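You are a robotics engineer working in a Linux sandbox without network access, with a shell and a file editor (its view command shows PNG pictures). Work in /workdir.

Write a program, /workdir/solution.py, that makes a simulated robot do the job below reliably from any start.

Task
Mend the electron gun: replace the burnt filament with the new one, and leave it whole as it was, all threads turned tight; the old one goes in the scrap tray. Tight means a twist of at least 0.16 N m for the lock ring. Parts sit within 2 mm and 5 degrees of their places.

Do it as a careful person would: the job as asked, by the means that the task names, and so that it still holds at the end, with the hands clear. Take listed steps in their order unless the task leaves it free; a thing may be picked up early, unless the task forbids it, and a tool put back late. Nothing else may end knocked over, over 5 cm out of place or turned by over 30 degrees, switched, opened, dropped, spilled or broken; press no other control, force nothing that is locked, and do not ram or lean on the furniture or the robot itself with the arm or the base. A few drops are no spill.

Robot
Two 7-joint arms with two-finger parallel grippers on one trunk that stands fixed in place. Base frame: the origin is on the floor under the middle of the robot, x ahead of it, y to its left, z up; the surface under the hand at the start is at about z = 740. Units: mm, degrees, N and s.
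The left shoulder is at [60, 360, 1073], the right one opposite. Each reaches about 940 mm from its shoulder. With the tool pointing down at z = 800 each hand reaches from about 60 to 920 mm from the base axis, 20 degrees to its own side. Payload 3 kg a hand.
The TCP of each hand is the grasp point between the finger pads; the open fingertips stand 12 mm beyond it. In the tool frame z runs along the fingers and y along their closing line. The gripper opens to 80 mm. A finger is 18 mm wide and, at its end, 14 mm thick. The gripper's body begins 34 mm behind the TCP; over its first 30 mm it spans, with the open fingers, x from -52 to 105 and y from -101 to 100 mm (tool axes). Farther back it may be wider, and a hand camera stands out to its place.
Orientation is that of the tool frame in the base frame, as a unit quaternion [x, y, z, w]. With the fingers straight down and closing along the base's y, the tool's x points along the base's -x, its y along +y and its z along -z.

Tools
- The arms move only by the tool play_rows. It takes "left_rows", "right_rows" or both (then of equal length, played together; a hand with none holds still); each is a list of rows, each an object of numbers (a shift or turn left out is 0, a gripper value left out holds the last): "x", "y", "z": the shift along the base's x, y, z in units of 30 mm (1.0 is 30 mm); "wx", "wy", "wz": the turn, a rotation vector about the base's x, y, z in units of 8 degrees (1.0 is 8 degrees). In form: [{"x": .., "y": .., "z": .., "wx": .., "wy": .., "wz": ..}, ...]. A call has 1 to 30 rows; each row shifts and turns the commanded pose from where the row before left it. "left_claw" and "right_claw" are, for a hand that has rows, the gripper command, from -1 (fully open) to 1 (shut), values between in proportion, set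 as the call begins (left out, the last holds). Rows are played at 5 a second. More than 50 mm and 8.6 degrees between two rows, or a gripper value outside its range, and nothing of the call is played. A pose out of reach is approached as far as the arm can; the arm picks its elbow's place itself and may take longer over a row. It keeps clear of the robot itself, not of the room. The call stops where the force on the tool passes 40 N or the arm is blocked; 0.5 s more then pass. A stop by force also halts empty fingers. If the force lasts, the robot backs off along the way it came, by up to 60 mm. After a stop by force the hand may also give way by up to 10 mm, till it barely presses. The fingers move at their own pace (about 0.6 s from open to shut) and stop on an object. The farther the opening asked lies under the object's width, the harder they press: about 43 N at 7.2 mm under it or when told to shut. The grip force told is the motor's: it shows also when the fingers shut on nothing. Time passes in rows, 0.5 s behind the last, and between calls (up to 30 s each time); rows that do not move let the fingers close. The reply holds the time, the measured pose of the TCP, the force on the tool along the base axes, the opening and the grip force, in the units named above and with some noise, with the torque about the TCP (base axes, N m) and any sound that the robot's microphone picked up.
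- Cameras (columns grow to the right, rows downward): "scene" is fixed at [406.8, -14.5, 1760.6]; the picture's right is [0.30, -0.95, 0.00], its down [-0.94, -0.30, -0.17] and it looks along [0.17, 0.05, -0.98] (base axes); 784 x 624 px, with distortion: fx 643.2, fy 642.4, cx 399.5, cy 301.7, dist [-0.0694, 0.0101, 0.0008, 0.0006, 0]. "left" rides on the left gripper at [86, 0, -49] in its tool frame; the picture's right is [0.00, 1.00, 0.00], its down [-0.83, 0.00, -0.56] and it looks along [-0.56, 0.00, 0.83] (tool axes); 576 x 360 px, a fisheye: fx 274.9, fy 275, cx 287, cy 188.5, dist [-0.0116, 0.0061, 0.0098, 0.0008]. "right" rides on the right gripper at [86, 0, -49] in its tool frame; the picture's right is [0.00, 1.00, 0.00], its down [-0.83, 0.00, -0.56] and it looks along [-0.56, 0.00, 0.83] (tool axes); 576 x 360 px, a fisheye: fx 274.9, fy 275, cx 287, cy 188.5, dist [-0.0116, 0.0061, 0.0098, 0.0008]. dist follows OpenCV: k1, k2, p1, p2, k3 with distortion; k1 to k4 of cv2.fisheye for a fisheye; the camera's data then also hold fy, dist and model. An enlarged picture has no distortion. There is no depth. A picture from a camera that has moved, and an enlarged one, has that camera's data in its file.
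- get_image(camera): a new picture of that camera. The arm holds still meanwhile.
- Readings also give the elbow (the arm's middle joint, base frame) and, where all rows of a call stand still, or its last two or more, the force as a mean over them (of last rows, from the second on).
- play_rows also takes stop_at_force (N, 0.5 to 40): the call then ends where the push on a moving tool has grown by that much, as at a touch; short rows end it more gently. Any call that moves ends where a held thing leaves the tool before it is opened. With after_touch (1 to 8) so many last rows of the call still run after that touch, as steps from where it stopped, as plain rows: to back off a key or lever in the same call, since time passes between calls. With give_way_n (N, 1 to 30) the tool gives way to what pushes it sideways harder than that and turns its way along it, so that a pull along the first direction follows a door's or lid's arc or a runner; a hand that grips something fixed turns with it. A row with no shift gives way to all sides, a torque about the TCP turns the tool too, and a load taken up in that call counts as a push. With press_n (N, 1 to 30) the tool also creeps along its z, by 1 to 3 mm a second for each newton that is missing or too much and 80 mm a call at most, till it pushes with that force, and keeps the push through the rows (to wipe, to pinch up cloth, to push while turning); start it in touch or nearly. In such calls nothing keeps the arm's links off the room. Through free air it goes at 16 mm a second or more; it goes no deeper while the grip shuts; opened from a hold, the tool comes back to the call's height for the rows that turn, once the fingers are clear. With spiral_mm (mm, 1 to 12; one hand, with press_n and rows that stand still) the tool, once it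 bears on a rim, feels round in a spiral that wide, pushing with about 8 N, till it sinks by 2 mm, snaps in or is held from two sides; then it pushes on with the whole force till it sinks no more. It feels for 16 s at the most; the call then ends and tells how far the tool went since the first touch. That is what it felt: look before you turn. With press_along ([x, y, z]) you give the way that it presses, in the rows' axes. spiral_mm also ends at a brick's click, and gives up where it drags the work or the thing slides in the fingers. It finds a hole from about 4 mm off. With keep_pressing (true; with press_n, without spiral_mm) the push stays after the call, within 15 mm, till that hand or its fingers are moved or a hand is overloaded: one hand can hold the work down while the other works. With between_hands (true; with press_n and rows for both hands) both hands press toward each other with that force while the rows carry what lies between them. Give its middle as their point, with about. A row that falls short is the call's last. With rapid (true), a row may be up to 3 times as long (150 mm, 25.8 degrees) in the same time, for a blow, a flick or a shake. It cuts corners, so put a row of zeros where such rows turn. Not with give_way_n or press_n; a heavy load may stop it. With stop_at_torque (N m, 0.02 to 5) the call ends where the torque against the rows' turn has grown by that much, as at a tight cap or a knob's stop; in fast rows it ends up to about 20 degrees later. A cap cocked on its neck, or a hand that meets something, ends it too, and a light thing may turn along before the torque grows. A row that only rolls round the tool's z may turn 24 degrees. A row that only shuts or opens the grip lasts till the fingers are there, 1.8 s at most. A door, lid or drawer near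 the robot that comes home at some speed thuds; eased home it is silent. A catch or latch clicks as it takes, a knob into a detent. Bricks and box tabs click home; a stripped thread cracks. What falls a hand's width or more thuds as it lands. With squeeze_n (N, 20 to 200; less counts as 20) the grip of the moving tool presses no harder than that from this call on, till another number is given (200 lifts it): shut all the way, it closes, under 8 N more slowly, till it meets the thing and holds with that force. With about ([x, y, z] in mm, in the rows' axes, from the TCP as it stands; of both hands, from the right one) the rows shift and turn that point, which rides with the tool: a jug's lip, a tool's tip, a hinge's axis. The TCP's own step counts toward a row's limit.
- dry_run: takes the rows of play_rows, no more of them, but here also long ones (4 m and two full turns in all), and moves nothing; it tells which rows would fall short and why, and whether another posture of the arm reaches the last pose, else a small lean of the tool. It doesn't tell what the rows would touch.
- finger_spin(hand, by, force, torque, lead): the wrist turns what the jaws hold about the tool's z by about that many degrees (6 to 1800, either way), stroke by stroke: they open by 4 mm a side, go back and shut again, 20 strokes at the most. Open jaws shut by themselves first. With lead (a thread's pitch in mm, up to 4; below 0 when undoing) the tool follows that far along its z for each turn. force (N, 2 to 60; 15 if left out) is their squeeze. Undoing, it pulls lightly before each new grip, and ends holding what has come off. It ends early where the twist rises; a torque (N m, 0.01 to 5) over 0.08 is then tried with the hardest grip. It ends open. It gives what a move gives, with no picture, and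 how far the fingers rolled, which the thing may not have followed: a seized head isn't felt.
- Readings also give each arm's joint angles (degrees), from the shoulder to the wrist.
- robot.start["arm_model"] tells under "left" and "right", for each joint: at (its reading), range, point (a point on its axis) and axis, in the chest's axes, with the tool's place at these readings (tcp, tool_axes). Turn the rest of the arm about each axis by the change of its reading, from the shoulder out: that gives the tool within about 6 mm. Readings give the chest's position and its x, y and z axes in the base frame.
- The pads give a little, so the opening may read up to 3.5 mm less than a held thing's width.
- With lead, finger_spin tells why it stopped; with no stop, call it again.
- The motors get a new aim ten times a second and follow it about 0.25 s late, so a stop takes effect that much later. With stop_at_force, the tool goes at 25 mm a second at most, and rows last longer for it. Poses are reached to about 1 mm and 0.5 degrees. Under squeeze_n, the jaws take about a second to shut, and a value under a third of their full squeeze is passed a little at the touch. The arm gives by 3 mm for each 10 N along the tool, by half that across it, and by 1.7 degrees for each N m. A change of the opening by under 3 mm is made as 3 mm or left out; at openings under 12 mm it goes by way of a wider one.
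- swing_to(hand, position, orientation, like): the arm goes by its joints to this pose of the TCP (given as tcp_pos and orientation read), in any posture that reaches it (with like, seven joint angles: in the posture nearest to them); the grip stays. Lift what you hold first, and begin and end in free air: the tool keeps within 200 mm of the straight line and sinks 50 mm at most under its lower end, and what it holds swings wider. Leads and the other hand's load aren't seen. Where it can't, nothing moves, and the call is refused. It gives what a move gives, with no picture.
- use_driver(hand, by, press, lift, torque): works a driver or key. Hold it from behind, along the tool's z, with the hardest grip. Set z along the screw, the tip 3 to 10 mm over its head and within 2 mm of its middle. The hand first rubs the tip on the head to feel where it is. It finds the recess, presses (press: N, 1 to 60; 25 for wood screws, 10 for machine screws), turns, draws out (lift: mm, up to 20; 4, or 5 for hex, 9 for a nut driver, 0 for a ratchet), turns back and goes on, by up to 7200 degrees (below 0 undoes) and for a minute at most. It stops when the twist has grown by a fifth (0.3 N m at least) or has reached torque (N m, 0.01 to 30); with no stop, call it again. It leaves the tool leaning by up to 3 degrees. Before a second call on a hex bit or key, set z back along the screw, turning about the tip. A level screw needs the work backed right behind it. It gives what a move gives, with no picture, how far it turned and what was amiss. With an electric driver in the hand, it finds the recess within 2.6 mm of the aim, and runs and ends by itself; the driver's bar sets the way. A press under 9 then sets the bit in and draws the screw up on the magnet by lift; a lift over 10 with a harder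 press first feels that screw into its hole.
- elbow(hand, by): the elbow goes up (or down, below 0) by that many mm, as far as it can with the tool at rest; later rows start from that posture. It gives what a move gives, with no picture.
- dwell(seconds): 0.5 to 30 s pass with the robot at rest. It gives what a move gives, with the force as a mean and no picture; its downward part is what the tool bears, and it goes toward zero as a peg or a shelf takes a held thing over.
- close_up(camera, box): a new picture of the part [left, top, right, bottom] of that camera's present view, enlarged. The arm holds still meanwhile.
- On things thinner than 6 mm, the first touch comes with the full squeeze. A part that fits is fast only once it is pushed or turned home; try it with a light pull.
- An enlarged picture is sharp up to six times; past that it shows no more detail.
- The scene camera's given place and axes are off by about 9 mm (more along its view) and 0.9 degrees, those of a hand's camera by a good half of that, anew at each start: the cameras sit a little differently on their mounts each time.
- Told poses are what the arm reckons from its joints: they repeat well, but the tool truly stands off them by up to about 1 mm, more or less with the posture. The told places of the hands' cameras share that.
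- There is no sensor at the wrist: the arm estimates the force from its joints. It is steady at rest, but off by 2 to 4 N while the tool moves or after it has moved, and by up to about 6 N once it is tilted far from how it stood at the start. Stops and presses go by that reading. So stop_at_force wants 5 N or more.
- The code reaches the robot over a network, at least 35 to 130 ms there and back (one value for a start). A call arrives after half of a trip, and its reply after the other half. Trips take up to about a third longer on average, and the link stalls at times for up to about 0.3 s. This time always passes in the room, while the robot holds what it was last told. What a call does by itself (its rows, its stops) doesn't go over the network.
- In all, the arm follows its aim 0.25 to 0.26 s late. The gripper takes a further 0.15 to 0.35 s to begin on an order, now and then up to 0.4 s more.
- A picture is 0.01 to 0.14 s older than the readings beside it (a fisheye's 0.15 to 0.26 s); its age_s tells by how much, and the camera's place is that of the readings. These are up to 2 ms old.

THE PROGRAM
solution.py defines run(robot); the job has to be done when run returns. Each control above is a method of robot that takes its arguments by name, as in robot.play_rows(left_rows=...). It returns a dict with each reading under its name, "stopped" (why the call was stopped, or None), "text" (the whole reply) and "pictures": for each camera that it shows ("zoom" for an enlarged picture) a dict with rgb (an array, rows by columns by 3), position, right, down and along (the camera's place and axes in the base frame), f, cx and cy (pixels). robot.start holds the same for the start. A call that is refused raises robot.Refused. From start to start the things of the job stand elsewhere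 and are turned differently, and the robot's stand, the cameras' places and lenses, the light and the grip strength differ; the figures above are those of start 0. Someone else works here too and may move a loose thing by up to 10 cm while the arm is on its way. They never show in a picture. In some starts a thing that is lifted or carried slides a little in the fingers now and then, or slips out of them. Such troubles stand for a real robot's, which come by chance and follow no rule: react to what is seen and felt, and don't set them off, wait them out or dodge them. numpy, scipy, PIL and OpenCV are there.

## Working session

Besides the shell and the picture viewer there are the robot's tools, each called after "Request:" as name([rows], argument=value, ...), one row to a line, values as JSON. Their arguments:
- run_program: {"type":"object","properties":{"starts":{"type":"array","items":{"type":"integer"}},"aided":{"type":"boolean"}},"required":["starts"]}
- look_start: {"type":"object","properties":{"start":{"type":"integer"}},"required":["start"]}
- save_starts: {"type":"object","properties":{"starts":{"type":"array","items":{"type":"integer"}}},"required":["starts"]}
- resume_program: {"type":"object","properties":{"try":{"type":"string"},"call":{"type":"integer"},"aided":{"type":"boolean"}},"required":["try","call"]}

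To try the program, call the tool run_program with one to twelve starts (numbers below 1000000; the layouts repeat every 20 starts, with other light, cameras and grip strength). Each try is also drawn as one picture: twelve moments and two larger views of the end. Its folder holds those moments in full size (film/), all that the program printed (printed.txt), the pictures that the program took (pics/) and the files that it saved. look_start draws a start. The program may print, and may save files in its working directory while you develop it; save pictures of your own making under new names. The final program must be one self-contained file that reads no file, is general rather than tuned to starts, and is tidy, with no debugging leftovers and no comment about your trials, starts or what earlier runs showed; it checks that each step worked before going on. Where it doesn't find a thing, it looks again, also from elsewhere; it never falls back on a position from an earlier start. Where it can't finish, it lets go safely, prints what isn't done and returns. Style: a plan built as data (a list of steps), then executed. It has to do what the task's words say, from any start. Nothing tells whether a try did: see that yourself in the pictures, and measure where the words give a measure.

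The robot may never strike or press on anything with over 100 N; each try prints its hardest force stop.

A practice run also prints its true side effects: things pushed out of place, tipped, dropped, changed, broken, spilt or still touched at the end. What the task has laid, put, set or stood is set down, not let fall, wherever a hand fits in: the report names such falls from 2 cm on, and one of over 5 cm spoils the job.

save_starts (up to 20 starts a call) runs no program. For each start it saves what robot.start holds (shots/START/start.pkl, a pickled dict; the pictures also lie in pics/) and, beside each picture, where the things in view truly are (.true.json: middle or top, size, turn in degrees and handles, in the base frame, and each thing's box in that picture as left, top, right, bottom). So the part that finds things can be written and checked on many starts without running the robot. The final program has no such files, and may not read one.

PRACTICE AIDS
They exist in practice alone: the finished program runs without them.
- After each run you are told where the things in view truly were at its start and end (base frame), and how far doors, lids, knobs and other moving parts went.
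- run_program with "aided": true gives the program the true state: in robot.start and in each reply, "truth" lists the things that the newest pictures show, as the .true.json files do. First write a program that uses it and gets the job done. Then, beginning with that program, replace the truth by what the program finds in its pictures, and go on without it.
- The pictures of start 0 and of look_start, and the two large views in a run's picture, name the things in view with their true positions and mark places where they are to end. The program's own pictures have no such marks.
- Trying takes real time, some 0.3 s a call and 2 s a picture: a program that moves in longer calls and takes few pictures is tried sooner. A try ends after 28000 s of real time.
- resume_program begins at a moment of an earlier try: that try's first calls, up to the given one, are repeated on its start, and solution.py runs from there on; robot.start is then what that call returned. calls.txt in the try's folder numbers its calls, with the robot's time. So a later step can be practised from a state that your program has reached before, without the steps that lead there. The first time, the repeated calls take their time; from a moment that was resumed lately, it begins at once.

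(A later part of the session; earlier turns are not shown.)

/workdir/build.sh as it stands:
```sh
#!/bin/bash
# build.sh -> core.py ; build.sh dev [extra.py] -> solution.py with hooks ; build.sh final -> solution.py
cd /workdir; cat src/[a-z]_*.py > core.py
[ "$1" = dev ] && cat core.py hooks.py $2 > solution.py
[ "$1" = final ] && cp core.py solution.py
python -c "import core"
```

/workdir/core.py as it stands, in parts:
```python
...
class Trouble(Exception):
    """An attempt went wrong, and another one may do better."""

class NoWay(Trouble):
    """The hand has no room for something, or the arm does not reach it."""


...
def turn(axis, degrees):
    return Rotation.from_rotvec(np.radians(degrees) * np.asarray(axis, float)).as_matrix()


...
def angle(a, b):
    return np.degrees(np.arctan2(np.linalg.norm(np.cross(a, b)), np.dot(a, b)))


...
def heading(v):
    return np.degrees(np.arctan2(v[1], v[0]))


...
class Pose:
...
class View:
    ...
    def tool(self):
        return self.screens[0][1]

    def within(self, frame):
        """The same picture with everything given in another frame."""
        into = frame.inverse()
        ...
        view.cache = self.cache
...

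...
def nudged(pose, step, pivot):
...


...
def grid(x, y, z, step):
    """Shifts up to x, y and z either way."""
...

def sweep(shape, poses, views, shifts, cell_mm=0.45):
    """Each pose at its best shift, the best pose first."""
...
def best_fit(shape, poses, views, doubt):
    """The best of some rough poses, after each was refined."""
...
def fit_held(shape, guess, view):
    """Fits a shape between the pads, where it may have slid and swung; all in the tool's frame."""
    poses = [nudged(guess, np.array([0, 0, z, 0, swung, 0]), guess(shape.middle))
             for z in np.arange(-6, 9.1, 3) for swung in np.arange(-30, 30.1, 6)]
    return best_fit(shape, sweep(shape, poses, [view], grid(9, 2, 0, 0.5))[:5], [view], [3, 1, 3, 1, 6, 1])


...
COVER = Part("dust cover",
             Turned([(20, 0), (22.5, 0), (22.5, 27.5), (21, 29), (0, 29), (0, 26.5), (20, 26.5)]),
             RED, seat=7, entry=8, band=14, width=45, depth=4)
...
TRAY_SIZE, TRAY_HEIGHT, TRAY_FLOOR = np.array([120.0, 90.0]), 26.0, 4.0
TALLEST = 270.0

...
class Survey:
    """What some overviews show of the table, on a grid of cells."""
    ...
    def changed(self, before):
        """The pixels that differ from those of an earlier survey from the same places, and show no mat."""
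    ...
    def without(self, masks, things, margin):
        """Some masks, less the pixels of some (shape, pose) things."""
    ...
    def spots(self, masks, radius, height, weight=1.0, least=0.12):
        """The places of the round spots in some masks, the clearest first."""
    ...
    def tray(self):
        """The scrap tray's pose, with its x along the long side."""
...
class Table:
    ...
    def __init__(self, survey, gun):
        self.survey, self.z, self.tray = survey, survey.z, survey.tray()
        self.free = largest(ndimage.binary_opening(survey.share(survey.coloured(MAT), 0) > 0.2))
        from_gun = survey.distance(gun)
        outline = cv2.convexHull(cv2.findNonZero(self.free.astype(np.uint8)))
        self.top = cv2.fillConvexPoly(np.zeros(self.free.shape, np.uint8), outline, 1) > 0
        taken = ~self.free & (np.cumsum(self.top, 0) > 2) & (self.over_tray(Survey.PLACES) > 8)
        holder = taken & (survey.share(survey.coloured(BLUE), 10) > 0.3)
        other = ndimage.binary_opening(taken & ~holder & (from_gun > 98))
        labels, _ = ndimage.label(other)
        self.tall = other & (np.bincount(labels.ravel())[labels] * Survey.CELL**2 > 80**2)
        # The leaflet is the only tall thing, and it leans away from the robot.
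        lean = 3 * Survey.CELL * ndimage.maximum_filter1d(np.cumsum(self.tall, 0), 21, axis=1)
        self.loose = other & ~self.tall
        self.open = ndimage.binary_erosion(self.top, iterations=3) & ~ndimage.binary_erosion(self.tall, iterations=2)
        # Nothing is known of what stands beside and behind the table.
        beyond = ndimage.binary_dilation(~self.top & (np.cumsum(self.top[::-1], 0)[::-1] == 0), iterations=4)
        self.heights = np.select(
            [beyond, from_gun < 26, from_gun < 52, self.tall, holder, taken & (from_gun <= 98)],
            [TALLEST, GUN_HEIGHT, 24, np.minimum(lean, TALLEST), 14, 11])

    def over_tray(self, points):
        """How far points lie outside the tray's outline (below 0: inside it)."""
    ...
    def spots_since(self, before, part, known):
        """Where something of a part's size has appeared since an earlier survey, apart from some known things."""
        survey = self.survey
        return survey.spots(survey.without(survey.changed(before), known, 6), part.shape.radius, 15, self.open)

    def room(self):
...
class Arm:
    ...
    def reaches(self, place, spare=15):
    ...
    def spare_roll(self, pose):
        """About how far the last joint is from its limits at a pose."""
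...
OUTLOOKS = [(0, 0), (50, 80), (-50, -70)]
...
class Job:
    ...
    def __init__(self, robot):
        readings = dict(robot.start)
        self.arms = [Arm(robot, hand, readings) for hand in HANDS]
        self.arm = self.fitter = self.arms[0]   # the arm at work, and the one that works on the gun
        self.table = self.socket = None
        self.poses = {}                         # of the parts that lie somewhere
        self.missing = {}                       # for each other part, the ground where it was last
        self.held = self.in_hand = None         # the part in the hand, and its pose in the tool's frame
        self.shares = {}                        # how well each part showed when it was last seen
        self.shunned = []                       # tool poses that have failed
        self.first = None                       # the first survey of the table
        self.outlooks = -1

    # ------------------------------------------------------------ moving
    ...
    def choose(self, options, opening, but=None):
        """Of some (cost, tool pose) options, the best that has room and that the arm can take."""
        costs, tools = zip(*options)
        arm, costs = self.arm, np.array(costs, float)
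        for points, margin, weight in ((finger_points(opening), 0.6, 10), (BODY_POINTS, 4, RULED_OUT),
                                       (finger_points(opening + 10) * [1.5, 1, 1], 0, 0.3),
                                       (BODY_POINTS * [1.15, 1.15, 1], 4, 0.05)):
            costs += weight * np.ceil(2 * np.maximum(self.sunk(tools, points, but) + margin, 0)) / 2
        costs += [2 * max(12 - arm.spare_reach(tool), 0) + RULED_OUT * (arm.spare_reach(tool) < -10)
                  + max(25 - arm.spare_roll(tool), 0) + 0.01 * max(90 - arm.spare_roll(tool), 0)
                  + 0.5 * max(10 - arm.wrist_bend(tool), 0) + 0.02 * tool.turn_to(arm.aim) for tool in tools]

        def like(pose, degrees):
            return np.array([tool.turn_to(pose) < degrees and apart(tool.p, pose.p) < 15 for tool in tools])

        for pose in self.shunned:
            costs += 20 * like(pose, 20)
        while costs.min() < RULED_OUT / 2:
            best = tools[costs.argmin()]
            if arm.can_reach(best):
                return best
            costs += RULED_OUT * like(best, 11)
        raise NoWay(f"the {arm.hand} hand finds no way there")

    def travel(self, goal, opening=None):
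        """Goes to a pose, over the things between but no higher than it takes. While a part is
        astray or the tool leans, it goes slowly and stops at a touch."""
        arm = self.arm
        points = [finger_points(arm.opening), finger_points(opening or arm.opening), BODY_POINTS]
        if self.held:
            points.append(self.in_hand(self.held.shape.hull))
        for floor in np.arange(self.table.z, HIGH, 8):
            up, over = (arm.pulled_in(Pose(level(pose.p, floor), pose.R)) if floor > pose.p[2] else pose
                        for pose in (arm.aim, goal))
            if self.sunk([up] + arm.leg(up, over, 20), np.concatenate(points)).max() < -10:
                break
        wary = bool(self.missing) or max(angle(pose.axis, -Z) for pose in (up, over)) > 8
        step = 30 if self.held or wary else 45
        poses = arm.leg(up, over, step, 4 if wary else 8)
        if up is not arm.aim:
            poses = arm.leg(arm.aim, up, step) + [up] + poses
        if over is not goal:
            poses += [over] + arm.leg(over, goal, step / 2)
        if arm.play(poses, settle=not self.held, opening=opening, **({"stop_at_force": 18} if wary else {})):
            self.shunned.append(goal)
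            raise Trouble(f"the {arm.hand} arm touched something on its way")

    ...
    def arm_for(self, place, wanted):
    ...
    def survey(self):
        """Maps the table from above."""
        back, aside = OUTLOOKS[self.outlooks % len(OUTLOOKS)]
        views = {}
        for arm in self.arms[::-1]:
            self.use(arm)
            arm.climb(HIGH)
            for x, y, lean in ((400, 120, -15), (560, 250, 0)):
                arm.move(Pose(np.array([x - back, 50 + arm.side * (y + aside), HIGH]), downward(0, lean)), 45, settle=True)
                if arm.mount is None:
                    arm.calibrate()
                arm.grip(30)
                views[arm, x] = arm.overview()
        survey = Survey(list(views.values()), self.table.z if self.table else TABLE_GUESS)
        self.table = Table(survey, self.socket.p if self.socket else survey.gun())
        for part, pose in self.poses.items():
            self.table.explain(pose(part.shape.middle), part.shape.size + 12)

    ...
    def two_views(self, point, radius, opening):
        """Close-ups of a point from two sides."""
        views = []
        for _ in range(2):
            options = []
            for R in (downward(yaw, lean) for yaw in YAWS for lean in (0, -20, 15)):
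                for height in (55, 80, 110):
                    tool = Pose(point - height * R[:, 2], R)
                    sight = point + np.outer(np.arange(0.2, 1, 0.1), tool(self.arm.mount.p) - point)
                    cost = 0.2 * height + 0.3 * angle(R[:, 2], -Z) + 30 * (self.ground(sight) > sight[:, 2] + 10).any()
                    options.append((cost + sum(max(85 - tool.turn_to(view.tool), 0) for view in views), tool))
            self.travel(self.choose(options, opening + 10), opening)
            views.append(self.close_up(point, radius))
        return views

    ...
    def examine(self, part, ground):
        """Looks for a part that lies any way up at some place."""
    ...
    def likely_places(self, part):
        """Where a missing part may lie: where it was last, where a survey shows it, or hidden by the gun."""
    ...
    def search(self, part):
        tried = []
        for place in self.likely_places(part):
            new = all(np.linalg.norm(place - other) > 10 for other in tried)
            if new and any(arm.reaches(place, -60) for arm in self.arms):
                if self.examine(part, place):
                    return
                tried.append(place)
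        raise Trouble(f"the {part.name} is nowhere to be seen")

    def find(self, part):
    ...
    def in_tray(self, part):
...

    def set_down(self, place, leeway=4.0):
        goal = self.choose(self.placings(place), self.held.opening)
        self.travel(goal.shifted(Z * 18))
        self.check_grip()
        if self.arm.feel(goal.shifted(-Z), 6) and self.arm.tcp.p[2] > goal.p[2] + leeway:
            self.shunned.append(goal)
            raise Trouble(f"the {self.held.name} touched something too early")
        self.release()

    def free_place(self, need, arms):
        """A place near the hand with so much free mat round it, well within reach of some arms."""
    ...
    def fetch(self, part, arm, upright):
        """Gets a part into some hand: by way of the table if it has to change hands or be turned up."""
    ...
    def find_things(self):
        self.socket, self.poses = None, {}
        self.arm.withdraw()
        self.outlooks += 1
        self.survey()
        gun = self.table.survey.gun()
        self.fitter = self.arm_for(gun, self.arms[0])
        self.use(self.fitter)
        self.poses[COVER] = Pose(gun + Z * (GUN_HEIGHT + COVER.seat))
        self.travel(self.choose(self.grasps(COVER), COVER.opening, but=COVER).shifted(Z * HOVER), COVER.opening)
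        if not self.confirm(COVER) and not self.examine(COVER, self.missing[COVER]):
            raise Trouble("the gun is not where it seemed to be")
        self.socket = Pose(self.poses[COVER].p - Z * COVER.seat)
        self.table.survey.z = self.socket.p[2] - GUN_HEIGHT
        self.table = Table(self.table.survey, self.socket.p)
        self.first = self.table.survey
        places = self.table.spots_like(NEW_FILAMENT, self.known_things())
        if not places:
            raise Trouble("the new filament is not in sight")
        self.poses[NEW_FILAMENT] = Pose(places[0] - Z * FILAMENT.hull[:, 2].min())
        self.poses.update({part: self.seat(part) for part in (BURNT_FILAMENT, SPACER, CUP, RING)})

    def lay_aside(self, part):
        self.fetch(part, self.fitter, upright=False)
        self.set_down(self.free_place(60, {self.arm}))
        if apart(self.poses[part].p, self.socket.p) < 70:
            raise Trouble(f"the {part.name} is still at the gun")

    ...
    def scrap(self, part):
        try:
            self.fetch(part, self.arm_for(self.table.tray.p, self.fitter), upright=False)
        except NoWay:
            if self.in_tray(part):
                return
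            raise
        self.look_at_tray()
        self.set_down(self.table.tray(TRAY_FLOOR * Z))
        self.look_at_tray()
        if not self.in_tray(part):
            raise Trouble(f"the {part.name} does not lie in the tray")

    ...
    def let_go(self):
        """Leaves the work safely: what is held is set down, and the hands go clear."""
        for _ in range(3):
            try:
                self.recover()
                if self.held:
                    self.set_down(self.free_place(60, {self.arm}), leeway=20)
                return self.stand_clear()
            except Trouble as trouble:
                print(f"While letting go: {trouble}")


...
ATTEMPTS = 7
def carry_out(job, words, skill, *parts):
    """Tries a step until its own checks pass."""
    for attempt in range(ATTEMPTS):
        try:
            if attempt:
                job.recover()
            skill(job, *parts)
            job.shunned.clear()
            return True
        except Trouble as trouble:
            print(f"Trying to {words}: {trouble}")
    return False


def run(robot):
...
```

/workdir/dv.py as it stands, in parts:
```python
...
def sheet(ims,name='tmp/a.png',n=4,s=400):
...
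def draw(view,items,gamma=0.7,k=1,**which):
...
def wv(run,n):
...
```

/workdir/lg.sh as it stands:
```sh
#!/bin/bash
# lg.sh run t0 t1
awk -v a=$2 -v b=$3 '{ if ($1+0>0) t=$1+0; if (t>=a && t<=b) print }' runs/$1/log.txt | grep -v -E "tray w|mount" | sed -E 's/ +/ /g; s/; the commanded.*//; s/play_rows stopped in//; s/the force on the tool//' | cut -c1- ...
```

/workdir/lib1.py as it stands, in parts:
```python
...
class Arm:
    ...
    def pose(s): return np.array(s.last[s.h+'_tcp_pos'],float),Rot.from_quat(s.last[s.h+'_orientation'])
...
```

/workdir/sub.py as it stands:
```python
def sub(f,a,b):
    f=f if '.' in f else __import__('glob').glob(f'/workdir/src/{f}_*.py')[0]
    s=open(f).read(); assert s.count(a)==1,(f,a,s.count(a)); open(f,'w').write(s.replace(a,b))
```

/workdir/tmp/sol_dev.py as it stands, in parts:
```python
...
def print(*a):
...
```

Request:
run_program(starts=[81,82,83,84,86,88,94,95], aided=true)

```text
start 81: the program ran to its end; ended at 209 s after 128 calls; force stops 0; side effects: none; picture: runs/023_start81/film.png
truly, at the start (base frame, mm): new filament middle [655.0, -68.0, 753.0], turned 14.0 degrees; dust cover middle [670.0, 50.0, 846.0], turned -90.0 degrees; lock ring middle [670.0, 50.0, 823.0], turned -90.0 degrees; gun scrap top [778.0, -146.0, 744.0], turned -106.0 degrees; filament holder middle [578.0, -119.0, 747.0], turned -63.0 degrees; scrap tray middle [778.0, -146.0, 753.0], turned -106.0 degrees
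truly, at the end (base frame, mm): 
 139.0 Trying to take off the dust cover: the dust cover touched something too early
 147.2 Trying to take off the dust cover: the dust cover touched something too early
 155.4 Trying to take off the dust cover: the dust cover touched something too early
 163.9 Trying to take off the dust cover: the dust cover touched something too early
 172.1 Trying to take off the dust cover: the dust cover touched something too early
 180.5 Trying to take off the dust cover: the dust cover touched something too early
 209.2 Not done: take off the dust cover; unscrew the lock ring and take it off; take off the grid cup; take off the spacer ring; put the burnt filament in the scrap t

start 82: the program ran to its end; ended at 610 s after 290 calls; force stops 0; side effects: gun burnt was dropped, not set down; picture: runs/023_start82/film.png
truly, at the start (base frame, mm): new filament middle [526.0, -31.0, 753.0], turned 149.0 degrees; dust cover middle [620.0, 100.0, 846.0], turned -90.0 degrees; lock ring middle [620.0, 100.0, 823.0], turned -90.0 degrees; gun scrap top [689.0, -147.0, 744.0], turned -58.0 degrees; scrap tray middle [689.0, -147.0, 753.0], turned -58.0 degrees; filament holder middle [704.0, -4.0, 747.0], turned -112.0 degrees
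truly, at the end (base frame, mm): new filament middle [526.0, -31.0, 753.0], turned 149.0 degrees; spacer ring middle [384.0, 156.0, 744.0], turned -75.0 degrees; grid cup middle [458.0, 87.0, 755.0], turned -90.0 degrees; dust cover middle [337.0, 36.0, 762.0], turned -117.0 degrees; lock ring middle [471.0, 174.0, 748.0], turned 111.0 degrees; burnt filament middle [693.0, -193.0, 758.0], turned -94.0 degrees; gun scrap top [694.0, -152.0, 744.0], turned -57.0 degrees
  39.0 Trying to take off the dust cover: stopped in row 1 (right hand): the held thing left the tool; the commanded pose is now the measured one
  72.6 Trying to take off the dust cover: stopped in row 5 (right hand): the held thing left the tool; the commanded pose is now the measured one
 514.6 Trying to put the burnt filament in the scrap tray: the fingers met something beside the burnt filament
 538.4 Trying to put the burnt filament in the scrap tray: the fingers met something beside the burnt filament
 558.9 Trying to put the burnt filament in the scrap tray: the fingers met something beside the burnt filament
 568.2 Trying to put the burnt filament in the scrap tray: the fingers met something beside the burnt filament
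 581.6 Trying to put the burnt filament in the scrap tray: the fingers met something beside the burnt filament
 602.3 Trying to put the burnt filament in the scrap tray: the fingers met something beside the burnt filament
 610.1 Not done: put the burnt filament in the scrap tray; find the holes of the socket; plug in the new filament; put back the spacer ring; put back the grid cup; put

start 83: the program ran to its end; ended at 804 s after 409 calls; force stops 0; side effects: none; picture: runs/023_start83/film.png
truly, at the start (base frame, mm): new filament middle [527.0, -97.0, 753.0], turned 58.0 degrees; dust cover middle [570.0, 200.0, 846.0], turned -90.0 degrees; lock ring middle [570.0, 200.0, 823.0], turned -90.0 degrees; gun scrap top [634.0, 11.0, 744.0], turned -93.0 degrees; scrap tray middle [634.0, 11.0, 753.0], turned -93.0 degrees; leaflet middle [765.0, 304.0, 873.0], turned -93.0 degrees; filament holder middle [521.0, 18.0, 747.0], turned -70.0 degrees
truly, at the end (base frame, mm): new filament middle [570.0, 200.0, 830.0], turned 90.0 degrees; spacer ring middle [571.0, 200.0, 838.0], turned -90.0 degrees; grid cup middle [570.0, 200.0, 839.0], turned -85.0 degrees; dust cover middle [570.0, 200.0, 845.0], turned -91.0 degrees; lock ring middle [570.0, 200.0, 823.0], turned -91.0 degrees; burnt filament middle [637.0, 10.0, 757.0], turned 164.0 degrees; gun scrap top [635.0, 11.0, 744.0], turned -93.0 degrees
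 561.7 Trying to put back the grid cup: the right hand finds no way there

start 84: the program ran to its end; ended at 1047 s after 497 calls; force stops 1, the hardest at 40 N; side effects: none; picture: runs/023_start84/film.png
truly, at the start (base frame, mm): new filament middle [560.0, -47.0, 753.0], turned -161.0 degrees; dust cover middle [720.0, 100.0, 846.0], turned -90.0 degrees; lock ring middle [720.0, 100.0, 823.0], turned -90.0 degrees; gun scrap top [763.0, -189.0, 744.0], turned -57.0 degrees; filament holder middle [702.0, -49.0, 747.0], turned -87.0 degrees; scrap tray middle [763.0, -189.0, 753.0], turned -57.0 degrees
truly, at the end (base frame, mm): dust cover middle [721.0, 99.0, 845.0], turned -94.0 degrees; lock ring middle [720.0, 100.0, 823.0], turned -88.0 degrees; burnt filament middle [766.0, -190.0, 757.0], turned -149.0 degrees; gun scrap top [763.0, -189.0, 744.0], turned -57.0 degrees
 934.6 Trying to put back the dust cover: stopped in row 1 (left hand): the force on the tool passed its limit at 40 N (the readings are from after the stop); the comm

start 86: the program ran to its end; ended at 1122 s after 544 calls; force stops 0; side effects: none; picture: runs/023_start86/film.png
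truly, at the start (base frame, mm): new filament middle [427.0, -126.0, 753.0], turned -91.0 degrees; dust cover middle [570.0, 0.0, 846.0], turned -90.0 degrees; lock ring middle [570.0, 0.0, 823.0], turned -90.0 degrees; gun scrap top [695.0, -143.0, 744.0], turned 0.0 degrees; filament holder middle [535.0, -205.0, 747.0], turned -90.0 degrees; scrap tray middle [695.0, -143.0, 753.0], turned 0.0 degrees; leaflet middle [877.0, -55.0, 873.0], turned -90.0 degrees
truly, at the end (base frame, mm): grid cup middle [570.0, 0.0, 840.0], turned 145.0 degrees; dust cover middle [570.0, 0.0, 846.0], turned -148.0 degrees; lock ring middle [570.0, 0.0, 823.0], turned 23.0 degrees; burnt filament middle [700.0, -143.0, 757.0], turned 149.0 degrees; gun scrap top [695.0, -143.0, 744.0], turned 0.0 degrees

start 88: the program ran to its end; ended at 658 s after 319 calls; force stops 0; side effects: none; picture: runs/023_start88/film.png
truly, at the start (base frame, mm): new filament middle [535.0, 49.0, 753.0], turned -13.0 degrees; dust cover middle [570.0, 150.0, 846.0], turned -90.0 degrees; lock ring middle [570.0, 150.0, 823.0], turned -90.0 degrees; gun scrap top [633.0, -42.0, 744.0], turned 114.0 degrees; scrap tray middle [633.0, -42.0, 753.0], turned 114.0 degrees; filament holder middle [485.0, -73.0, 747.0], turned -69.0 degrees; leaflet middle [826.0, 65.0, 873.0], turned -88.0 degrees
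truly, at the end (base frame, mm): new filament middle [570.0, 150.0, 830.0], turned 87.0 degrees; spacer ring middle [570.0, 150.0, 838.0], turned -89.0 degrees; grid cup middle [570.0, 150.0, 840.0], turned -90.0 degrees; dust cover middle [570.0, 150.0, 846.0], turned -90.0 degrees; lock ring middle [570.0, 150.0, 823.0], turned 6.0 degrees; burnt filament middle [636.0, -43.0, 757.0], turned -149.0 degrees; gun scrap top [633.0, -42.0, 744.0], turned 114.0 degrees

start 94: the program ran to its end; ended at 3948 s after 1311 calls; force stops 0; side effects: gun cover is still touched; picture: runs/023_start94/film.png
truly, at the start (base frame, mm): new filament middle [455.0, -168.0, 753.0], turned -79.0 degrees; dust cover middle [570.0, 100.0, 846.0], turned -90.0 degrees; lock ring middle [570.0, 100.0, 823.0], turned -90.0 degrees; gun scrap top [620.0, -168.0, 744.0], turned -128.0 degrees; scrap tray middle [620.0, -168.0, 753.0], turned -128.0 degrees; leaflet middle [822.0, 174.0, 873.0], turned -102.0 degrees; filament holder middle [488.0, -27.0, 747.0], turned -94.0 degrees
truly, at the end (base frame, mm): grid cup middle [570.0, 100.0, 839.0], turned -167.0 degrees; dust cover middle [167.0, 168.0, 753.0], turned -78.0 degrees; lock ring middle [570.0, 100.0, 823.0], turned 96.0 degrees; burnt filament middle [681.0, -253.0, 757.0], turned -164.0 degrees; gun scrap top [679.0, -252.0, 744.0], turned -149.0 degrees
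 446.2 Trying to take off the grid cup: the fingers met something beside the grid cup
 458.5 Trying to take off the grid cup: the fingers missed the grid cup
1448.3 Trying to put back the dust cover: the dust cover is nowhere to be seen
1990.0 Trying to put back the dust cover: the dust cover is nowhere to be seen
2494.3 Trying to put back the dust cover: the dust cover is nowhere to be seen
2981.9 Trying to put back the dust cover: the dust cover is nowhere to be seen
3436.7 Trying to put back the dust cover: the dust cover is nowhere to be seen
3933.6 Trying to put back the dust cover: the dust cover is nowhere to be seen
3947.8 Not done: put back the dust cover; take the hands clear

start 95: the program ran to its end; ended at 841 s after 421 calls; force stops 0; side effects: none; picture: runs/023_start95/film.png
truly, at the start (base frame, mm): new filament middle [484.0, 60.0, 753.0], turned 11.0 degrees; dust cover middle [570.0, 200.0, 846.0], turned -90.0 degrees; lock ring middle [570.0, 200.0, 823.0], turned -90.0 degrees; gun scrap top [721.0, -42.0, 744.0], turned -90.0 degrees; scrap tray middle [721.0, -42.0, 753.0], turned -90.0 degrees; filament holder middle [477.0, -1.0, 747.0], turned -118.0 degrees
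truly, at the end (base frame, mm): new filament middle [570.0, 200.0, 830.0], turned 90.0 degrees; spacer ring middle [569.0, 200.0, 838.0], turned -75.0 degrees; grid cup middle [570.0, 200.0, 839.0], turned -82.0 degrees; dust cover middle [570.0, 199.0, 845.0], turned -9.0 degrees; lock ring middle [570.0, 200.0, 823.0], turned -119.0 degrees; burnt filament middle [722.0, -42.0, 757.0], turned -149.0 degrees; gun scrap top [721.0, -42.0, 744.0], turned -90.0 degrees
```

```bash
cd /workdir; echo 81; ./lg.sh 023_start81 30 150 175 | grep -v "cannot reach" | head -16; echo 84; ./lg.sh 023_start84 880 960 175 | grep -v "cannot reach" | head -14; echo 94; ./lg.sh 023_start94 0 1100 150 | grep -E "INJ|tray" | head; ./lg.sh 023_start94 880 1150 150 | grep -v "cannot reach" | head -16; echo 83;  ./lg.sh 023_start83 500 600 175 | head -20
```

```text
81
 30.0 saw w9 x1 dust cover [670.3 50.2 845.7] tilt 0.2 share 0.74 truth [670.0, 50.0, 846.0] 0
 30.0 spots w9 [[654, -69], [945, 315], [861, -81], [984, -552]]
Done: find the gun, the scrap tray and the new filament
 32.6 saw w10 x1 dust cover [669.9 50.1 845.5] tilt 0.1 share 0.73 truth [670.0, 50.0, 846.0] 0
 38.0 feel right [669.9 50.1 849. ] yaw 0 lean 0 off [-0.6 0.1 -0.4] j7 39.3
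 42.8 held w11 dust cover True [-0.9 0. 3.8] askew 0.4 share 0.71 moved [-0.3 0. 0.2] w 45.0 
 46.6 ! play_rows ['heard: thud'] [515.4 92.9 860.7] 57.0 [0.5, 1.0, 0.5]
INJ drop dust cover at [-129.4 35.6 41.1] truth [467.0, 0.0, 754.0] 180
Trying to take off the dust cover: left
 65.4 NO w13 x2 dust cover [529.9 76.2 774.8] tilt 35.1 share 0.18 truth [467.0, 0.0, 754.0] 180
 90.7 spots w17 [[465, 0]]
 113.3 saw w19 x2 dust cover [466.9 -0.3 755.3] tilt 179.5 share 0.70 truth [467.0, 0.0, 754.0] 180
 121.0 saw w20 x1 dust cover [466.6 -0.8 754.2] tilt 178.7 share 0.52 truth [467.0, 0.0, 754.0] 180
 123.7 saw w21 x1 dust cover [466.7 -0.7 754. ] tilt 178.5 share 0.51 truth [467.0, 0.0, 754.0] 180
 129.0 feel right [465.3 1.7 757.3] yaw -240 lean -45 off [-0.1 -0.4 0.1] j7 -21.7
 132.5 held w22 dust cover False [-2.2 0.1 -0.4] askew 103.5 share 0.50 moved [-2. 0.1 -4.4] w 44.4 
84
 889.9 ! finger_spin ['fingers rolled: 1120.0', 'strokes: 7'] [720.1 99.8 830.7] 66.1 [-0.5, 1.0, -0.7]
 909.9 ! finger_spin the twist at the wrist rose to the torque asked for ['fingers rolled: 11.0', 'strokes: 2'] [720. 100.2 830.8] 66.1 [0.9, 1.2, -2.8]
 913.0 saw w89 x1 lock ring [720.5 100.1 823.6] tilt 0.5 share 0.65 truth [720.0, 100.0, 823.0] 0
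Done: turn the lock ring tight
 917.3 saw w90 x1 dust cover [564.7 133.9 754.3] tilt 0.1 share 0.80 truth [564.0, 135.0, 754.0] 0
 919.5 saw w91 x1 dust cover [565. 134.1 754.2] tilt 0.1 share 0.80 truth [564.0, 135.0, 754.0] 0
 924.7 feel left [565. 134.1 757.7] yaw -90 lean 0 off [0.3 0.2 0.4] j7 -50.6
 928.6 held w92 dust cover True [0.5 0. 4.1] askew 0.2 share 0.77 moved [ 0.8 0. -0.4] w 45.1 
 934.6 !  row 1 (left hand):  passed its limit a [] [721. 98.7 888.7] 17.1 [-0.2, 1.5, 2.7]
Trying to put back the dust cover: stopped in row 1 (left hand):  passed its limit at 40 N (the readings are from after the stop)
 937.1 held w93 dust cover False [0.5 0. 4.1] askew 0.2 share 0.32 moved [ 0.8 0.1 -5.7] w 17.1 
 943.0 feel left [495. 53.5 757. ] yaw -90 lean -0 off [-0.5 -0.6 -0.3] j7 -37.9
 946.3 NO w94 x1 dust cover [491.9 50.3 759.5] tilt 0.5 share 0.00 truth [713.0, 104.0, 855.0] 32
 954.2 NO w96 x2 dust cover [510.8 42.9 784.3] tilt 119.9 share 0.01 truth [713.0, 104.0, 855.0] 32
94
Done: find the gun, the scrap tray and the new filament
INJ drop lock ring at [-24.3 10.6 58.2] 
INJ drop grid cup at [ -1.3 -52.2 46.9] truth [632.0, -292.0, 760.0] 98
Done: put the burnt filament in the scrap tray
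INJ drop dust cover at [-77.6 -18.8 60.6] truth [167.0, 168.0, 753.0] 146
 929.5 ! finger_spin ['fingers rolled: 1020.0', 'strokes: 7'] [570.6 100. 830. ] 68.1 [-0.7, 0.1, 0.7]
 954.3 ! finger_spin the twist at the wrist rose to the torque asked for ['fingers rolled: 105.0', 'strokes: 3'] [570.2 100.2 829.5] 66.0 [0.0, -0.5, 
 957.1 saw w101 x1 lock ring [569.8 99.9 824.2] tilt 0.5 share 0.65 truth [570.0, 100.0, 823.0] 0
Done: turn the lock ring tight
 961.5 saw w102 x1 dust cover [414.3 63. 754.6] tilt 0.1 share 0.76 truth [414.0, 63.0, 754.0] 0
 966.5 feel right [414.3 63. 758.1] yaw 75 lean 0 off [ 0.2 0.1 -0.3] j7 -5.6
 970.3 held w103 dust cover True [0. 0. 3.9] askew 0.6 share 0.71 moved [-0.2 0. 0.1] w 43.6 
 974.1 ! play_rows ['heard: thud'] [544.1 94.3 885.1] 57.5 [-1.2, 1.1, 0.4]
INJ drop dust cover at [-77.6 -18.8 60.6] truth [167.0, 168.0, 753.0] 146
Trying to put back the dust cover: left
 990.3 NO w105 x2 dust cover [582. 96.4 845.3] tilt 15.3 share 0.15 truth [167.0, 168.0, 753.0] 145
1006.6 NO w107 x2 dust cover [570.5 94.2 871.2] tilt 89.3 share 0.09 truth [167.0, 168.0, 753.0] 145
1026.2 NO w109 x2 dust cover [558.7 103.2 791.2] tilt 96.9 share 0.00 truth [167.0, 168.0, 753.0] 145
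1055.2 spots w113 [[732, -261], [630, -267], [702, -207], [660, -306]]
1077.5 NO w115 x2 dust cover [ 724.2 -247. 767.3] tilt 122.1 share 0.32 truth [167.0, 168.0, 753.0] 143
1094.2 NO w117 x2 dust cover [ 639.7 -286.5 766.4] tilt 104.6 share 0.23 truth [167.0, 168.0, 753.0] 143
83
 507.6 saw w63 x2 grid cup [484.8 152.4 758.7] tilt 97.5 share 0.37 truth [485.0, 153.0, 760.0] 98
 561.7 saw w64 x1 grid cup [483.5 152.4 760.2] tilt 96.7 share 0.43 truth [485.0, 153.0, 760.0] 98
 561.7 cannot reach [483.1 150.1 771.5] yaw 81 lean 25 192 154
 561.7 cannot reach [482.6 146.8 765.8] yaw -99 lean -53 215 -11
 561.7 cannot reach [482.8 148. 767.2] yaw -99 lean -41 210 -9
 561.7 cannot reach [482.4 150.9 768.8] yaw 66 lean 21 191 137
 561.7 cannot reach [484.5 147.1 766.3] yaw -84 lean -49 199 -3
 561.7 cannot reach [481.6 151.2 765.3] yaw -129 lean -35 211 28
 561.7 cannot reach [482.4 152.2 766. ] yaw 51 lean 21 192 120
 561.7 cannot reach [483.4 153.2 766.3] yaw 66 lean 7 155 135
 561.7 cannot reach [482. 150. 769.8] yaw -114 lean -28 204 10
 561.7 cannot reach [483.3 153.3 766.3] yaw 51 lean 7 156 120
 561.7 cannot reach [482. 152.6 766. ] yaw 36 lean 21 190 103
 561.7 cannot reach [480.3 151.3 768.3] yaw -144 lean -28 204 46
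 561.7 cannot reach [483.1 153.4 766.3] yaw 36 lean 7 155 104
 561.7 cannot reach [481.7 153.1 766. ] yaw 21 lean 21 184 86
 561.7 cannot reach [479.8 152.3 768.3] yaw -159 lean -28 198 63
 561.7 cannot reach [484.4 154.7 769.3] yaw 51 lean -7 108 120
 561.7 cannot reach [481.3 148.3 770. ] yaw -114 lean -42 217 9
 561.7 cannot reach [483. 153.6 766.3] yaw 21 lean 7 153 89
```

```bash
cd /workdir && ./lg.sh 023_start81 132 160 175 | grep -v "cannot reach" | head -12; ./lg.sh 023_start82 30 130 160 | grep -v "cannot reach" | head -24; python - <<'E'
from dv import *
ims=[]
for n in (21,22,23,24):
    v=wv('023_start81',n); ims.append(draw(v,[]))
sheet(ims,s=400)
E
```

```text
 132.5 held w22 dust cover False [-2.2 0.1 -0.4] askew 103.5 share 0.50 moved [-2. 0.1 -4.4] w 44.4 
 139.0 !  row 5 (right hand):  changed by as muc [] [467.5 1.9 769.6] 44.4 [2.1, -0.2, 0.3]
 139.0 feel right [466.9 1.3 760.6] yaw -225 lean 13 touch off [0.6 0.6 9. ] j7 -66.5
Trying to take off the dust cover: the dust cover touched something too early
 141.4 held w23 dust cover False [-2.4 0.1 -0.2] askew 103.9 share 0.47 moved [-0.2 0. 0.1] w 44.4 
 147.2 !  row 5 (right hand):  changed by as muc [] [412.2 -23.3 769.2] 44.4 [1.9, 0.0, 1.7]
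 147.2 feel right [413. -22.8 760.7] yaw -225 lean 14 touch off [-0.8 -0.5 8.5] j7 -62.0
Trying to take off the dust cover: the dust cover touched something too early
 149.7 held w24 dust cover False [-2.4 0.2 -0.3] askew 103.8 share 0.49 moved [-0.1 0. -0. ] w 44.4 
 155.4 !  row 5 (right hand):  changed by as muc [] [363. -52.8 769.4] 44.4 [1.4, -3.5, 8.2]
 155.4 feel right [362.1 -52.9 760.7] yaw -225 lean 14 touch off [0.9 0.1 8.7] j7 -58.6
Trying to take off the dust cover: the dust cover touched something too early
 33.1 feel right [620.4 100.3 849.2] yaw 0 lean 0 off [ 0.4 -0.1 -0.5] j7 46.4
 37.5 held w11 dust cover True [ 0.1 -0. 7.7] askew 0.2 share 0.69 moved [-0.4 -0. 4.1] w 45.1 
 39.0 !  row 1 (right hand): the held thing left the tool; the comma [] [614.9 102.9 890.4] 0.0 [-2.1, -0.4, 0.5]
Trying to take off the dust cover: stopped in row 1 (right hand): the held thing left the tool
 50.7 saw w13 x2 dust cover [621. 98.8 845.2] tilt 1.3 share 0.79 truth [620.0, 99.0, 846.0] 0
 60.5 saw w14 x1 dust cover [621. 98.8 845.6] tilt 0.2 share 0.78 truth [620.0, 99.0, 846.0] 0
 65.8 feel right [621. 98.8 849.1] yaw 90 lean 0 off [0.2 0.1 0.4] j7 -37.3
 70.2 held w15 dust cover True [-0.2 -0.1 3.8] askew 0.0 share 0.75 moved [-0.4 -0.1 -0.6] w 45.1 
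 72.6 !  row 5 (right hand): the held thing left the tool; the comma ['heard: thud'] [499.5 117.1 867.1] 0.0 [-0.3, -1.0, -0.8]
Trying to take off the dust cover: stopped in row 5 (right hand): the held thing left the tool
 93.3 NO w17 x2 dust cover [517. 121.9 781.8] tilt 127.2 share 0.15 
 117.4 spots w21 [[342, 87]]
```

View /workdir/tmp/a.png

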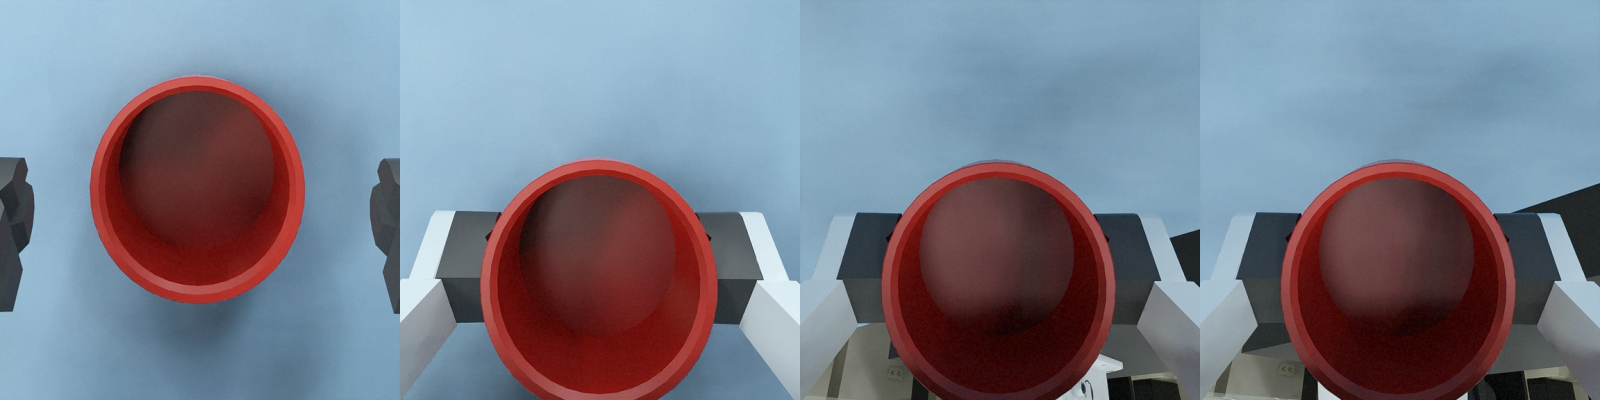

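```bash
cd /workdir && cat > t22.py <<'E'
from dv import *
v=wv('023_start81',22); v=v.within(v.tool); S=COVER.shape
R=turn(Y,180)@turn(Y,135)
for a in (135,-135):
  R=turn(Y,180)@turn(Y,a); g=Pose(np.array([0,0,4.])-R@(Z*14),R)
  poses=[nudged(g,np.array([0,0,z,0,sw,0]),g(S.middle)) for z in np.arange(-6,9.1,3) for sw in np.arange(-30,30.1,6)]
  for P in [g]+sweep(S,poses,[v],grid(9,2,0,.5))[:5]:
    f=best_fit(S,[P],[v],[3,1,3,1,6,1]); print(a,f.pose(Z*14),round(angle(f.pose.axis,-Z)),round(f.shown),round(f.due),round(f.merit))
E
python t22.py; grep -A3 -E "^ 117.4" runs/023_start82/log.txt | cut -c1-170;  grep -E "held w.*cover" runs/023_start82/log.txt | cut -c1-170
```

```text
135 [-0.58 -0.08  3.71] 134 106 236 47
135 [-0.58 -0.08  3.71] 134 106 236 47
135 [-2.72  0.03  6.08] 132 68 240 8
135 [-2.22  0.08 -0.36] 103 119 236 60
135 [-0.6  -0.07  3.71] 134 105 236 46
135 [-2.62  0.08  4.34] 138 63 238 3
-135 [0.47 0.08 3.99] 130 28 162 -12
-135 [-5.59  0.12  5.24] 114 35 175 -9
-135 [-2.17  0.87 -2.78] 101 39 194 -10
-135 [-6.61 -0.76  3.44] 102 27 173 -16
-135 [-4.02  1.5  -0.19] 106 33 182 -12
-135 [-5.66  0.14  5.26] 113 36 186 -11
 117.4   tray w21 [ 688.  -148.4  740. ] 122 
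 117.4   spots w21 [[342, 87]]
 143.6   saw w23 x2 dust cover [344.   86.7 755.2] tilt 179.4 share 0.71  
 151.2   saw w24 x1 dust cover [343.8  85.6 754.6] tilt 179.0 share 0.53  
 156.2   feel right [343.1  88.3 757.9] yaw -255 lean -45  off [-0.1 -0.9  0.1] j7 -6.0
  37.5   held w11 dust cover True [ 0.1 -0.   7.7] askew 0.2 share 0.69 moved [-0.4 -0.   4.1] w 45.1 
  70.2   held w15 dust cover True [-0.2 -0.1  3.8] askew 0.0 share 0.75 moved [-0.4 -0.1 -0.6] w 45.1 
 160.0   held w25 dust cover False [-0.9 -0.2  3.2] askew 135.8 share 0.51 moved [-0.2 -0.2 -0.2] w 43.9 
```

```bash
cd /workdir && grep -E " (50[0-9]|5[1-6][0-9])\.[0-9] s" runs/023_start83/calls.txt | awk '{print $1,$2,$4}' | uniq -f1 | head -20; ./lg.sh 023_start83 470 600 150 | grep -v "cannot reach"; python - <<'E'
from dv import *
import core
for n in (62,63,64,65):
    v=wv('023_start83',n); print(n,v.tool.p,'yaw %.0f lean %.0f'%(heading(v.tool.R[:,1])-90,np.degrees(np.arctan2(-v.tool.R[2,0],-v.tool.R[2,2]))))
E
```

```text
276 502.4 play_rows
277 507.6 play_rows
278 507.6 close_up
279 516.7 play_rows
280 521.8 play_rows
281 528.7 swing_to
282 529.0 dry_run
283 542.3 play_rows
284 555.4 play_rows
285 561.7 play_rows
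286 561.8 close_up
287 562.3 dry_run
288 562.4 dry_run
289 562.5 dry_run
291 562.6 dry_run
293 562.7 dry_run
295 562.8 dry_run
296 562.9 dry_run
298 563.0 dry_run
300 563.1 dry_run
 474.5 spots w61 [[489, 159]]
 507.6 saw w63 x2 grid cup [484.8 152.4 758.7] tilt 97.5 share 0.37 truth [485.0, 153.0, 760.0] 98
 561.7 saw w64 x1 grid cup [483.5 152.4 760.2] tilt 96.7 share 0.43 truth [485.0, 153.0, 760.0] 98
Trying to put back the grid cup: the right hand finds no way there
62 [489.72 158.12 815.28] yaw 15 lean -0
63 [468.   158.87 812.32] yaw -180 lean -20
64 [479.4  149.89 808.57] yaw -98 lean -50
65 [481.73 150.28 816.28] yaw 81 lean 24
```

```bash
cd /workdir && cat > tmp/e1.py <<'E'
from sub import sub
sub('a','''class NoWay(Trouble):
    """The hand has no room for something, or the arm does not reach it."""
''','''class Hopeless(Trouble):
    """No further attempt will do better."""
''')
sub('g','raise NoWay(f"the {arm.hand}','raise Trouble(f"the {arm.hand}')
sub('c','''    return best_fit(shape, sweep(shape, poses, [view], grid(9, 2, 0, 0.5))[:5], [view], [3, 1, 3, 1, 6, 1])
''','''    rough = sweep(shape, poses, [view], grid(9, 2, 0, 0.5))[:5]
    fits = [best_fit(shape, [pose], [view], [3, 1, 3, 1, 6, 1]) for pose in [guess, *rough]]
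    # Seen nearly along its axis, a round part looks alike at two tilts; the expected one is preferred.
    return max(fits, key=lambda fit: fit.merit - 0.6 * angle(fit.pose.axis, guess.axis))
''')
sub('g','''        try:
            self.fetch(part, self.arm_for(self.table.tray.p, self.fitter), upright=False)
        except NoWay:
            if self.in_tray(part):
                return
            raise
''','''        if self.attempt > 3 and self.in_tray(part):
            return
        self.fetch(part, self.arm_for(self.table.tray.p, self.fitter), upright=False)
''')
sub('g','self.set_down(self.table.tray(TRAY_FLOOR * Z))','self.set_down(self.table.tray(TRAY_FLOOR * Z), leeway=8)')
sub('g','def set_down(self, place, leeway=4.0):','def set_down(self, place, leeway=20.0):')
sub('g','self.set_down(self.free_place(60, {self.arm}), leeway=20)','self.set_down(self.free_place(60, {self.arm}))')
sub('g','''        self.outlooks = -1
''','''        self.outlook = OUTLOOKS[0]              # from where it was made
        self.attempt = 0                        # how often the present step has failed
''')
sub('g','back, aside = OUTLOOKS[self.outlooks % len(OUTLOOKS)]','back, aside = self.outlook')
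sub('g','''        self.outlooks += 1
''','''        self.outlook = OUTLOOKS[self.attempt % len(OUTLOOKS)]
''')
sub('g','''        tried = []
        for place in self.likely_places(part):
            new = all(np.linalg.norm(place - other) > 10 for other in tried)
            if new and any(arm.reaches(place, -60) for arm in self.arms):
                if self.examine(part, place):
                    return
                tried.append(place)
        raise Trouble(f"the {part.name} is nowhere to be seen")
''','''        for _ in range(2):
            tried = []
            for place in self.likely_places(part):
                new = all(np.linalg.norm(place - other) > 10 for other in tried)
                if new and any(arm.reaches(place, -60) for arm in self.arms):
                    if self.examine(part, place):
                        return
                    tried.append(place)
        raise Hopeless(f"the {part.name} is nowhere to be seen")
''')
sub('g','''                  + max(25 - arm.spare_roll(tool), 0) + 0.01 * max(90 - arm.spare_roll(tool), 0)
''','''                  + np.interp(arm.spare_roll(tool), [-20, 5, 25, 90], [120, 20.7, 0.7, 0])
''')
sub('h','''    for attempt in range(ATTEMPTS):
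        try:
            if attempt:
''','''    for job.attempt in range(ATTEMPTS):
        try:
            if job.attempt:
''')
sub('h','''            print(f"Trying to {words}: {trouble}")
''','''            print(f"Trying to {words}: {trouble}")
            if isinstance(trouble, Hopeless):
                break
''')
sub('e','''        return survey.spots(survey.without(survey.changed(before), known, 6), part.shape.radius, 15, self.open)
''','''        # The tray and the holder may have been moved, so they come last.
        fittings = (self.over_tray(Survey.PLACES) < 5) | (self.heights == HOLDER_HEIGHT)
        changes = survey.without(survey.changed(before), known, 6)
        return survey.spots(changes, part.shape.radius, 15, self.open * np.where(fittings, 0.4, 1), least=0.1)
''')
sub('e','np.minimum(lean, TALLEST), 14, 11])','np.minimum(lean, TALLEST), HOLDER_HEIGHT, 11])')
sub('e','TALLEST = 270.0','HOLDER_HEIGHT, TALLEST = 14.0, 270.0')
E
python tmp/e1.py; ./build.sh dev; python t17.py | grep -v first
```

```text
   78 spacer ring [] []  [-722.0, -464.0, 16.0] 90
   121 spacer ring [] []  [-722.0, -464.0, 16.0] 90
   52 burnt filament [[699, -162], [687, -135]] [[561, 108], [900, -306], [561, 78], [630, 159]]  [702.0, -163.0, 755.0] 144
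   129 lock ring [] [[708, -219], [747, -195]]  [504.0, -179.0, 27.0] 90
   69 grid cup [[339, 225]] [[339, 228], [525, 237], [525, 147], [612, 150]]  [336.0, 219.0, 756.0] 162
   97 grid cup [[336, 225], [948, 651]] [[339, 228], [525, 237], [957, -408], [525, 147]]  [336.0, 219.0, 756.0] 162
   49 burnt filament [[624, 33]] [[621, 36], [513, 111], [510, 159], [618, 195]]  [625.0, 35.0, 752.0] 30
   47 grid cup [[501, 84]] [[951, 618], [525, -42], [609, -39], [231, 615]]  [505.0, 84.0, 760.0] 98
   76 spacer ring [[492, -141]] [[492, -141]] ring at [ -1.2 -53.2  37.9] 
```

```bash
cd /workdir && cp solution.py tmp/sol_dev.py; grep -n finger_spin runs/023_start95/calls.txt; grep finger_spin runs/023_start95/log.txt | cut -c1-200; for r in runs/015* runs/019* runs/023*; do grep -h "finger_spin" $r/log.txt | grep -E "rolled: [0-9]" | sed -E "s/.*finger_spin ([^[]{0,28})[^[]*\['fingers rolled: ([0-9]+).*strokes: ([0-9]+).*/\1|\2|\3;/" | tr '\n' ' '; echo; done | sed 's/the twist at the wrist rose /TORQ/g' | head -30
```

```text
99:99 210.8 s finger_spin
107:107 252.3 s finger_spin
378:378 752.9 s finger_spin
379:379 778.7 s finger_spin
 210.8     ! finger_spin  ['fingers rolled: -700.0', 'strokes: 5'] [569.8 200.  832.5] 66.1 [-0.3, -0.7, 0.5]
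 252.3     ! finger_spin it has come off its thread and is still held ['fingers rolled: -420.0', 'strokes: 3'] [569.7 200.4 839.6] 53.4 [-0.3, -1.2, -2.5]
 752.9     ! finger_spin  ['fingers rolled: 990.0', 'strokes: 7'] [569.9 200.1 829. ] 68.4 [1.9, -2.1, -0.7]
 778.7     ! finger_spin the twist at the wrist rose to the torque asked for ['fingers rolled: 149.0', 'strokes: 3'] [570.1 200.  828.5] 68.1 [-0.9, -0.9, 1.8]
 |1100|7; TORQ|47|2; 
 |1030|7; TORQ|87|3; 
TORQ|1112|8; 
TORQ|1080|8; 
 |1100|7; TORQ|31|2; 
 |1110|7; TORQ|37|2; 
 |980|6; TORQ|94|3; 
TORQ|1082|8; 
 |1100|7; TORQ|41|2; 
TORQ|1076|8; 
 |1100|7; TORQ|31|2; 
 |1110|7; TORQ|1|2; 

 |1010|7; TORQ|163|3; 

 |1120|7; TORQ|136|6; 


TORQ|1091|8; 
 |1120|7; TORQ|11|2; 
 |1070|7; TORQ|63|3; 
 |1030|7; TORQ|132|3; 
 |1020|7; TORQ|105|3; 
 |990|7; TORQ|149|3; 
```

```bash
cd /workdir && cat > solution.py <<'E'
import numpy as np
def run(robot):
    def ring():
        r=robot.get_image(camera='right')
        return [(t['centre'],t.get('turn'),t.get('yaw')) for t in r.get('truth',[]) if t['name']=='lock ring']
    def spin(**k):
        r=robot.finger_spin(hand='right',**k); print(k,(r['stopped'] or '')[:90],[x for x in r['text'].split('\n') if x.startswith('fingers')],r['right_ft_torque'],ring())
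    print([t for t in robot.get_image(camera='right').get('truth',[]) if t['name']=='lock ring'])
    spin(by=720,force=20,lead=1.5,torque=0.05)
    for t in (0.1,0.16,0.25,0.35,0.5,0.65):
        spin(by=180,force=20,lead=1.5,torque=t)
E
```

```text
(no output)
```

Request:
resume_program(try="023_start95", call=378, aided=true)

```text
start 95: the program ran to its end; ended at 901 s after 15 calls; force stops 0; side effects: none; picture: runs/024_start95/film.png
truly, at the start (base frame, mm): new filament middle [484.0, 60.0, 753.0], turned 11.0 degrees; dust cover middle [570.0, 200.0, 846.0], turned -90.0 degrees; lock ring middle [570.0, 200.0, 823.0], turned -90.0 degrees; gun scrap top [721.0, -42.0, 744.0], turned -90.0 degrees; scrap tray middle [721.0, -42.0, 753.0], turned -90.0 degrees; filament holder middle [477.0, -1.0, 747.0], turned -118.0 degrees
truly, at the end (base frame, mm): new filament middle [570.0, 200.0, 830.0], turned 90.0 degrees; grid cup middle [570.0, 200.0, 839.0], turned -82.0 degrees; dust cover middle [403.0, 152.0, 763.0], turned 46.0 degrees; lock ring middle [570.0, 200.0, 823.0], turned -128.0 degrees; burnt filament middle [722.0, -42.0, 757.0], turned -149.0 degrees; gun scrap top [721.0, -42.0, 744.0], turned -90.0 degrees; filament holder middle [477.0, -1.0, 747.0], turned -117.0 degrees; leaflet middle [840.0, 257.0, 873.0], turned -81.0 degrees; scrap tray middle [721.0, -42.0, 753.0], turned -90.0 degrees
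[{'name': 'lock ring', 'centre': [570.0, 200.0, 824.0], 'size': [54.0, 54.0, 16.0], 'yaw': 23.0, 'tilt': 0, 'foot_top_z': [816.0, 832.0]}]
{'by': 720, 'force': 20, 'lead': 1.5, 'torque': 0.05} the twist at the wrist rose to the torque asked for ['fingers rolled: 121.0'] [0.07, -0.18, -0.05] [([570.0, 200.0, 823.0], None, -100.0)]
{'by': 180, 'force': 20, 'lead': 1.5, 'torque': 0.1} the twist at the wrist rose to the torque asked for ['fingers rolled: 11.0'] [0.05, -0.25, -0.14] [([570.0, 200.0, 823.0], None, -119.0)]
{'by': 180, 'force': 20, 'lead': 1.5, 'torque': 0.16} the twist at the wrist rose to the torque asked for ['fingers rolled: 0.0'] [-0.02, -0.18, -0.06] [([570.0, 200.0, 823.0], None, -120.0)]
{'by': 180, 'force': 20, 'lead': 1.5, 'torque': 0.25} the twist at the wrist rose to the torque asked for ['fingers rolled: 59.0'] [0.07, 0.08, -0.12] [([570.0, 200.0, 823.0], None, -120.0)]
{'by': 180, 'force': 20, 'lead': 1.5, 'torque': 0.35} the twist at the wrist rose to the torque asked for ['fingers rolled: 0.0'] [-0.12, -0.19, -0.17] [([570.0, 200.0, 823.0], None, -121.0)]
{'by': 180, 'force': 20, 'lead': 1.5, 'torque': 0.5} the twist at the wrist rose to the torque asked for ['fingers rolled: 1.0'] [0.11, 0.03, -0.06] [([570.0, 200.0, 823.0], None, -121.0)]
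{'by': 180, 'force': 20, 'lead': 1.5, 'torque': 0.65} the twist at the wrist rose to the torque asked for ['fingers rolled: 130.0'] [-0.04, -0.17, -0.03] [([570.0, 200.0, 823.0], None, -128.0)]
```

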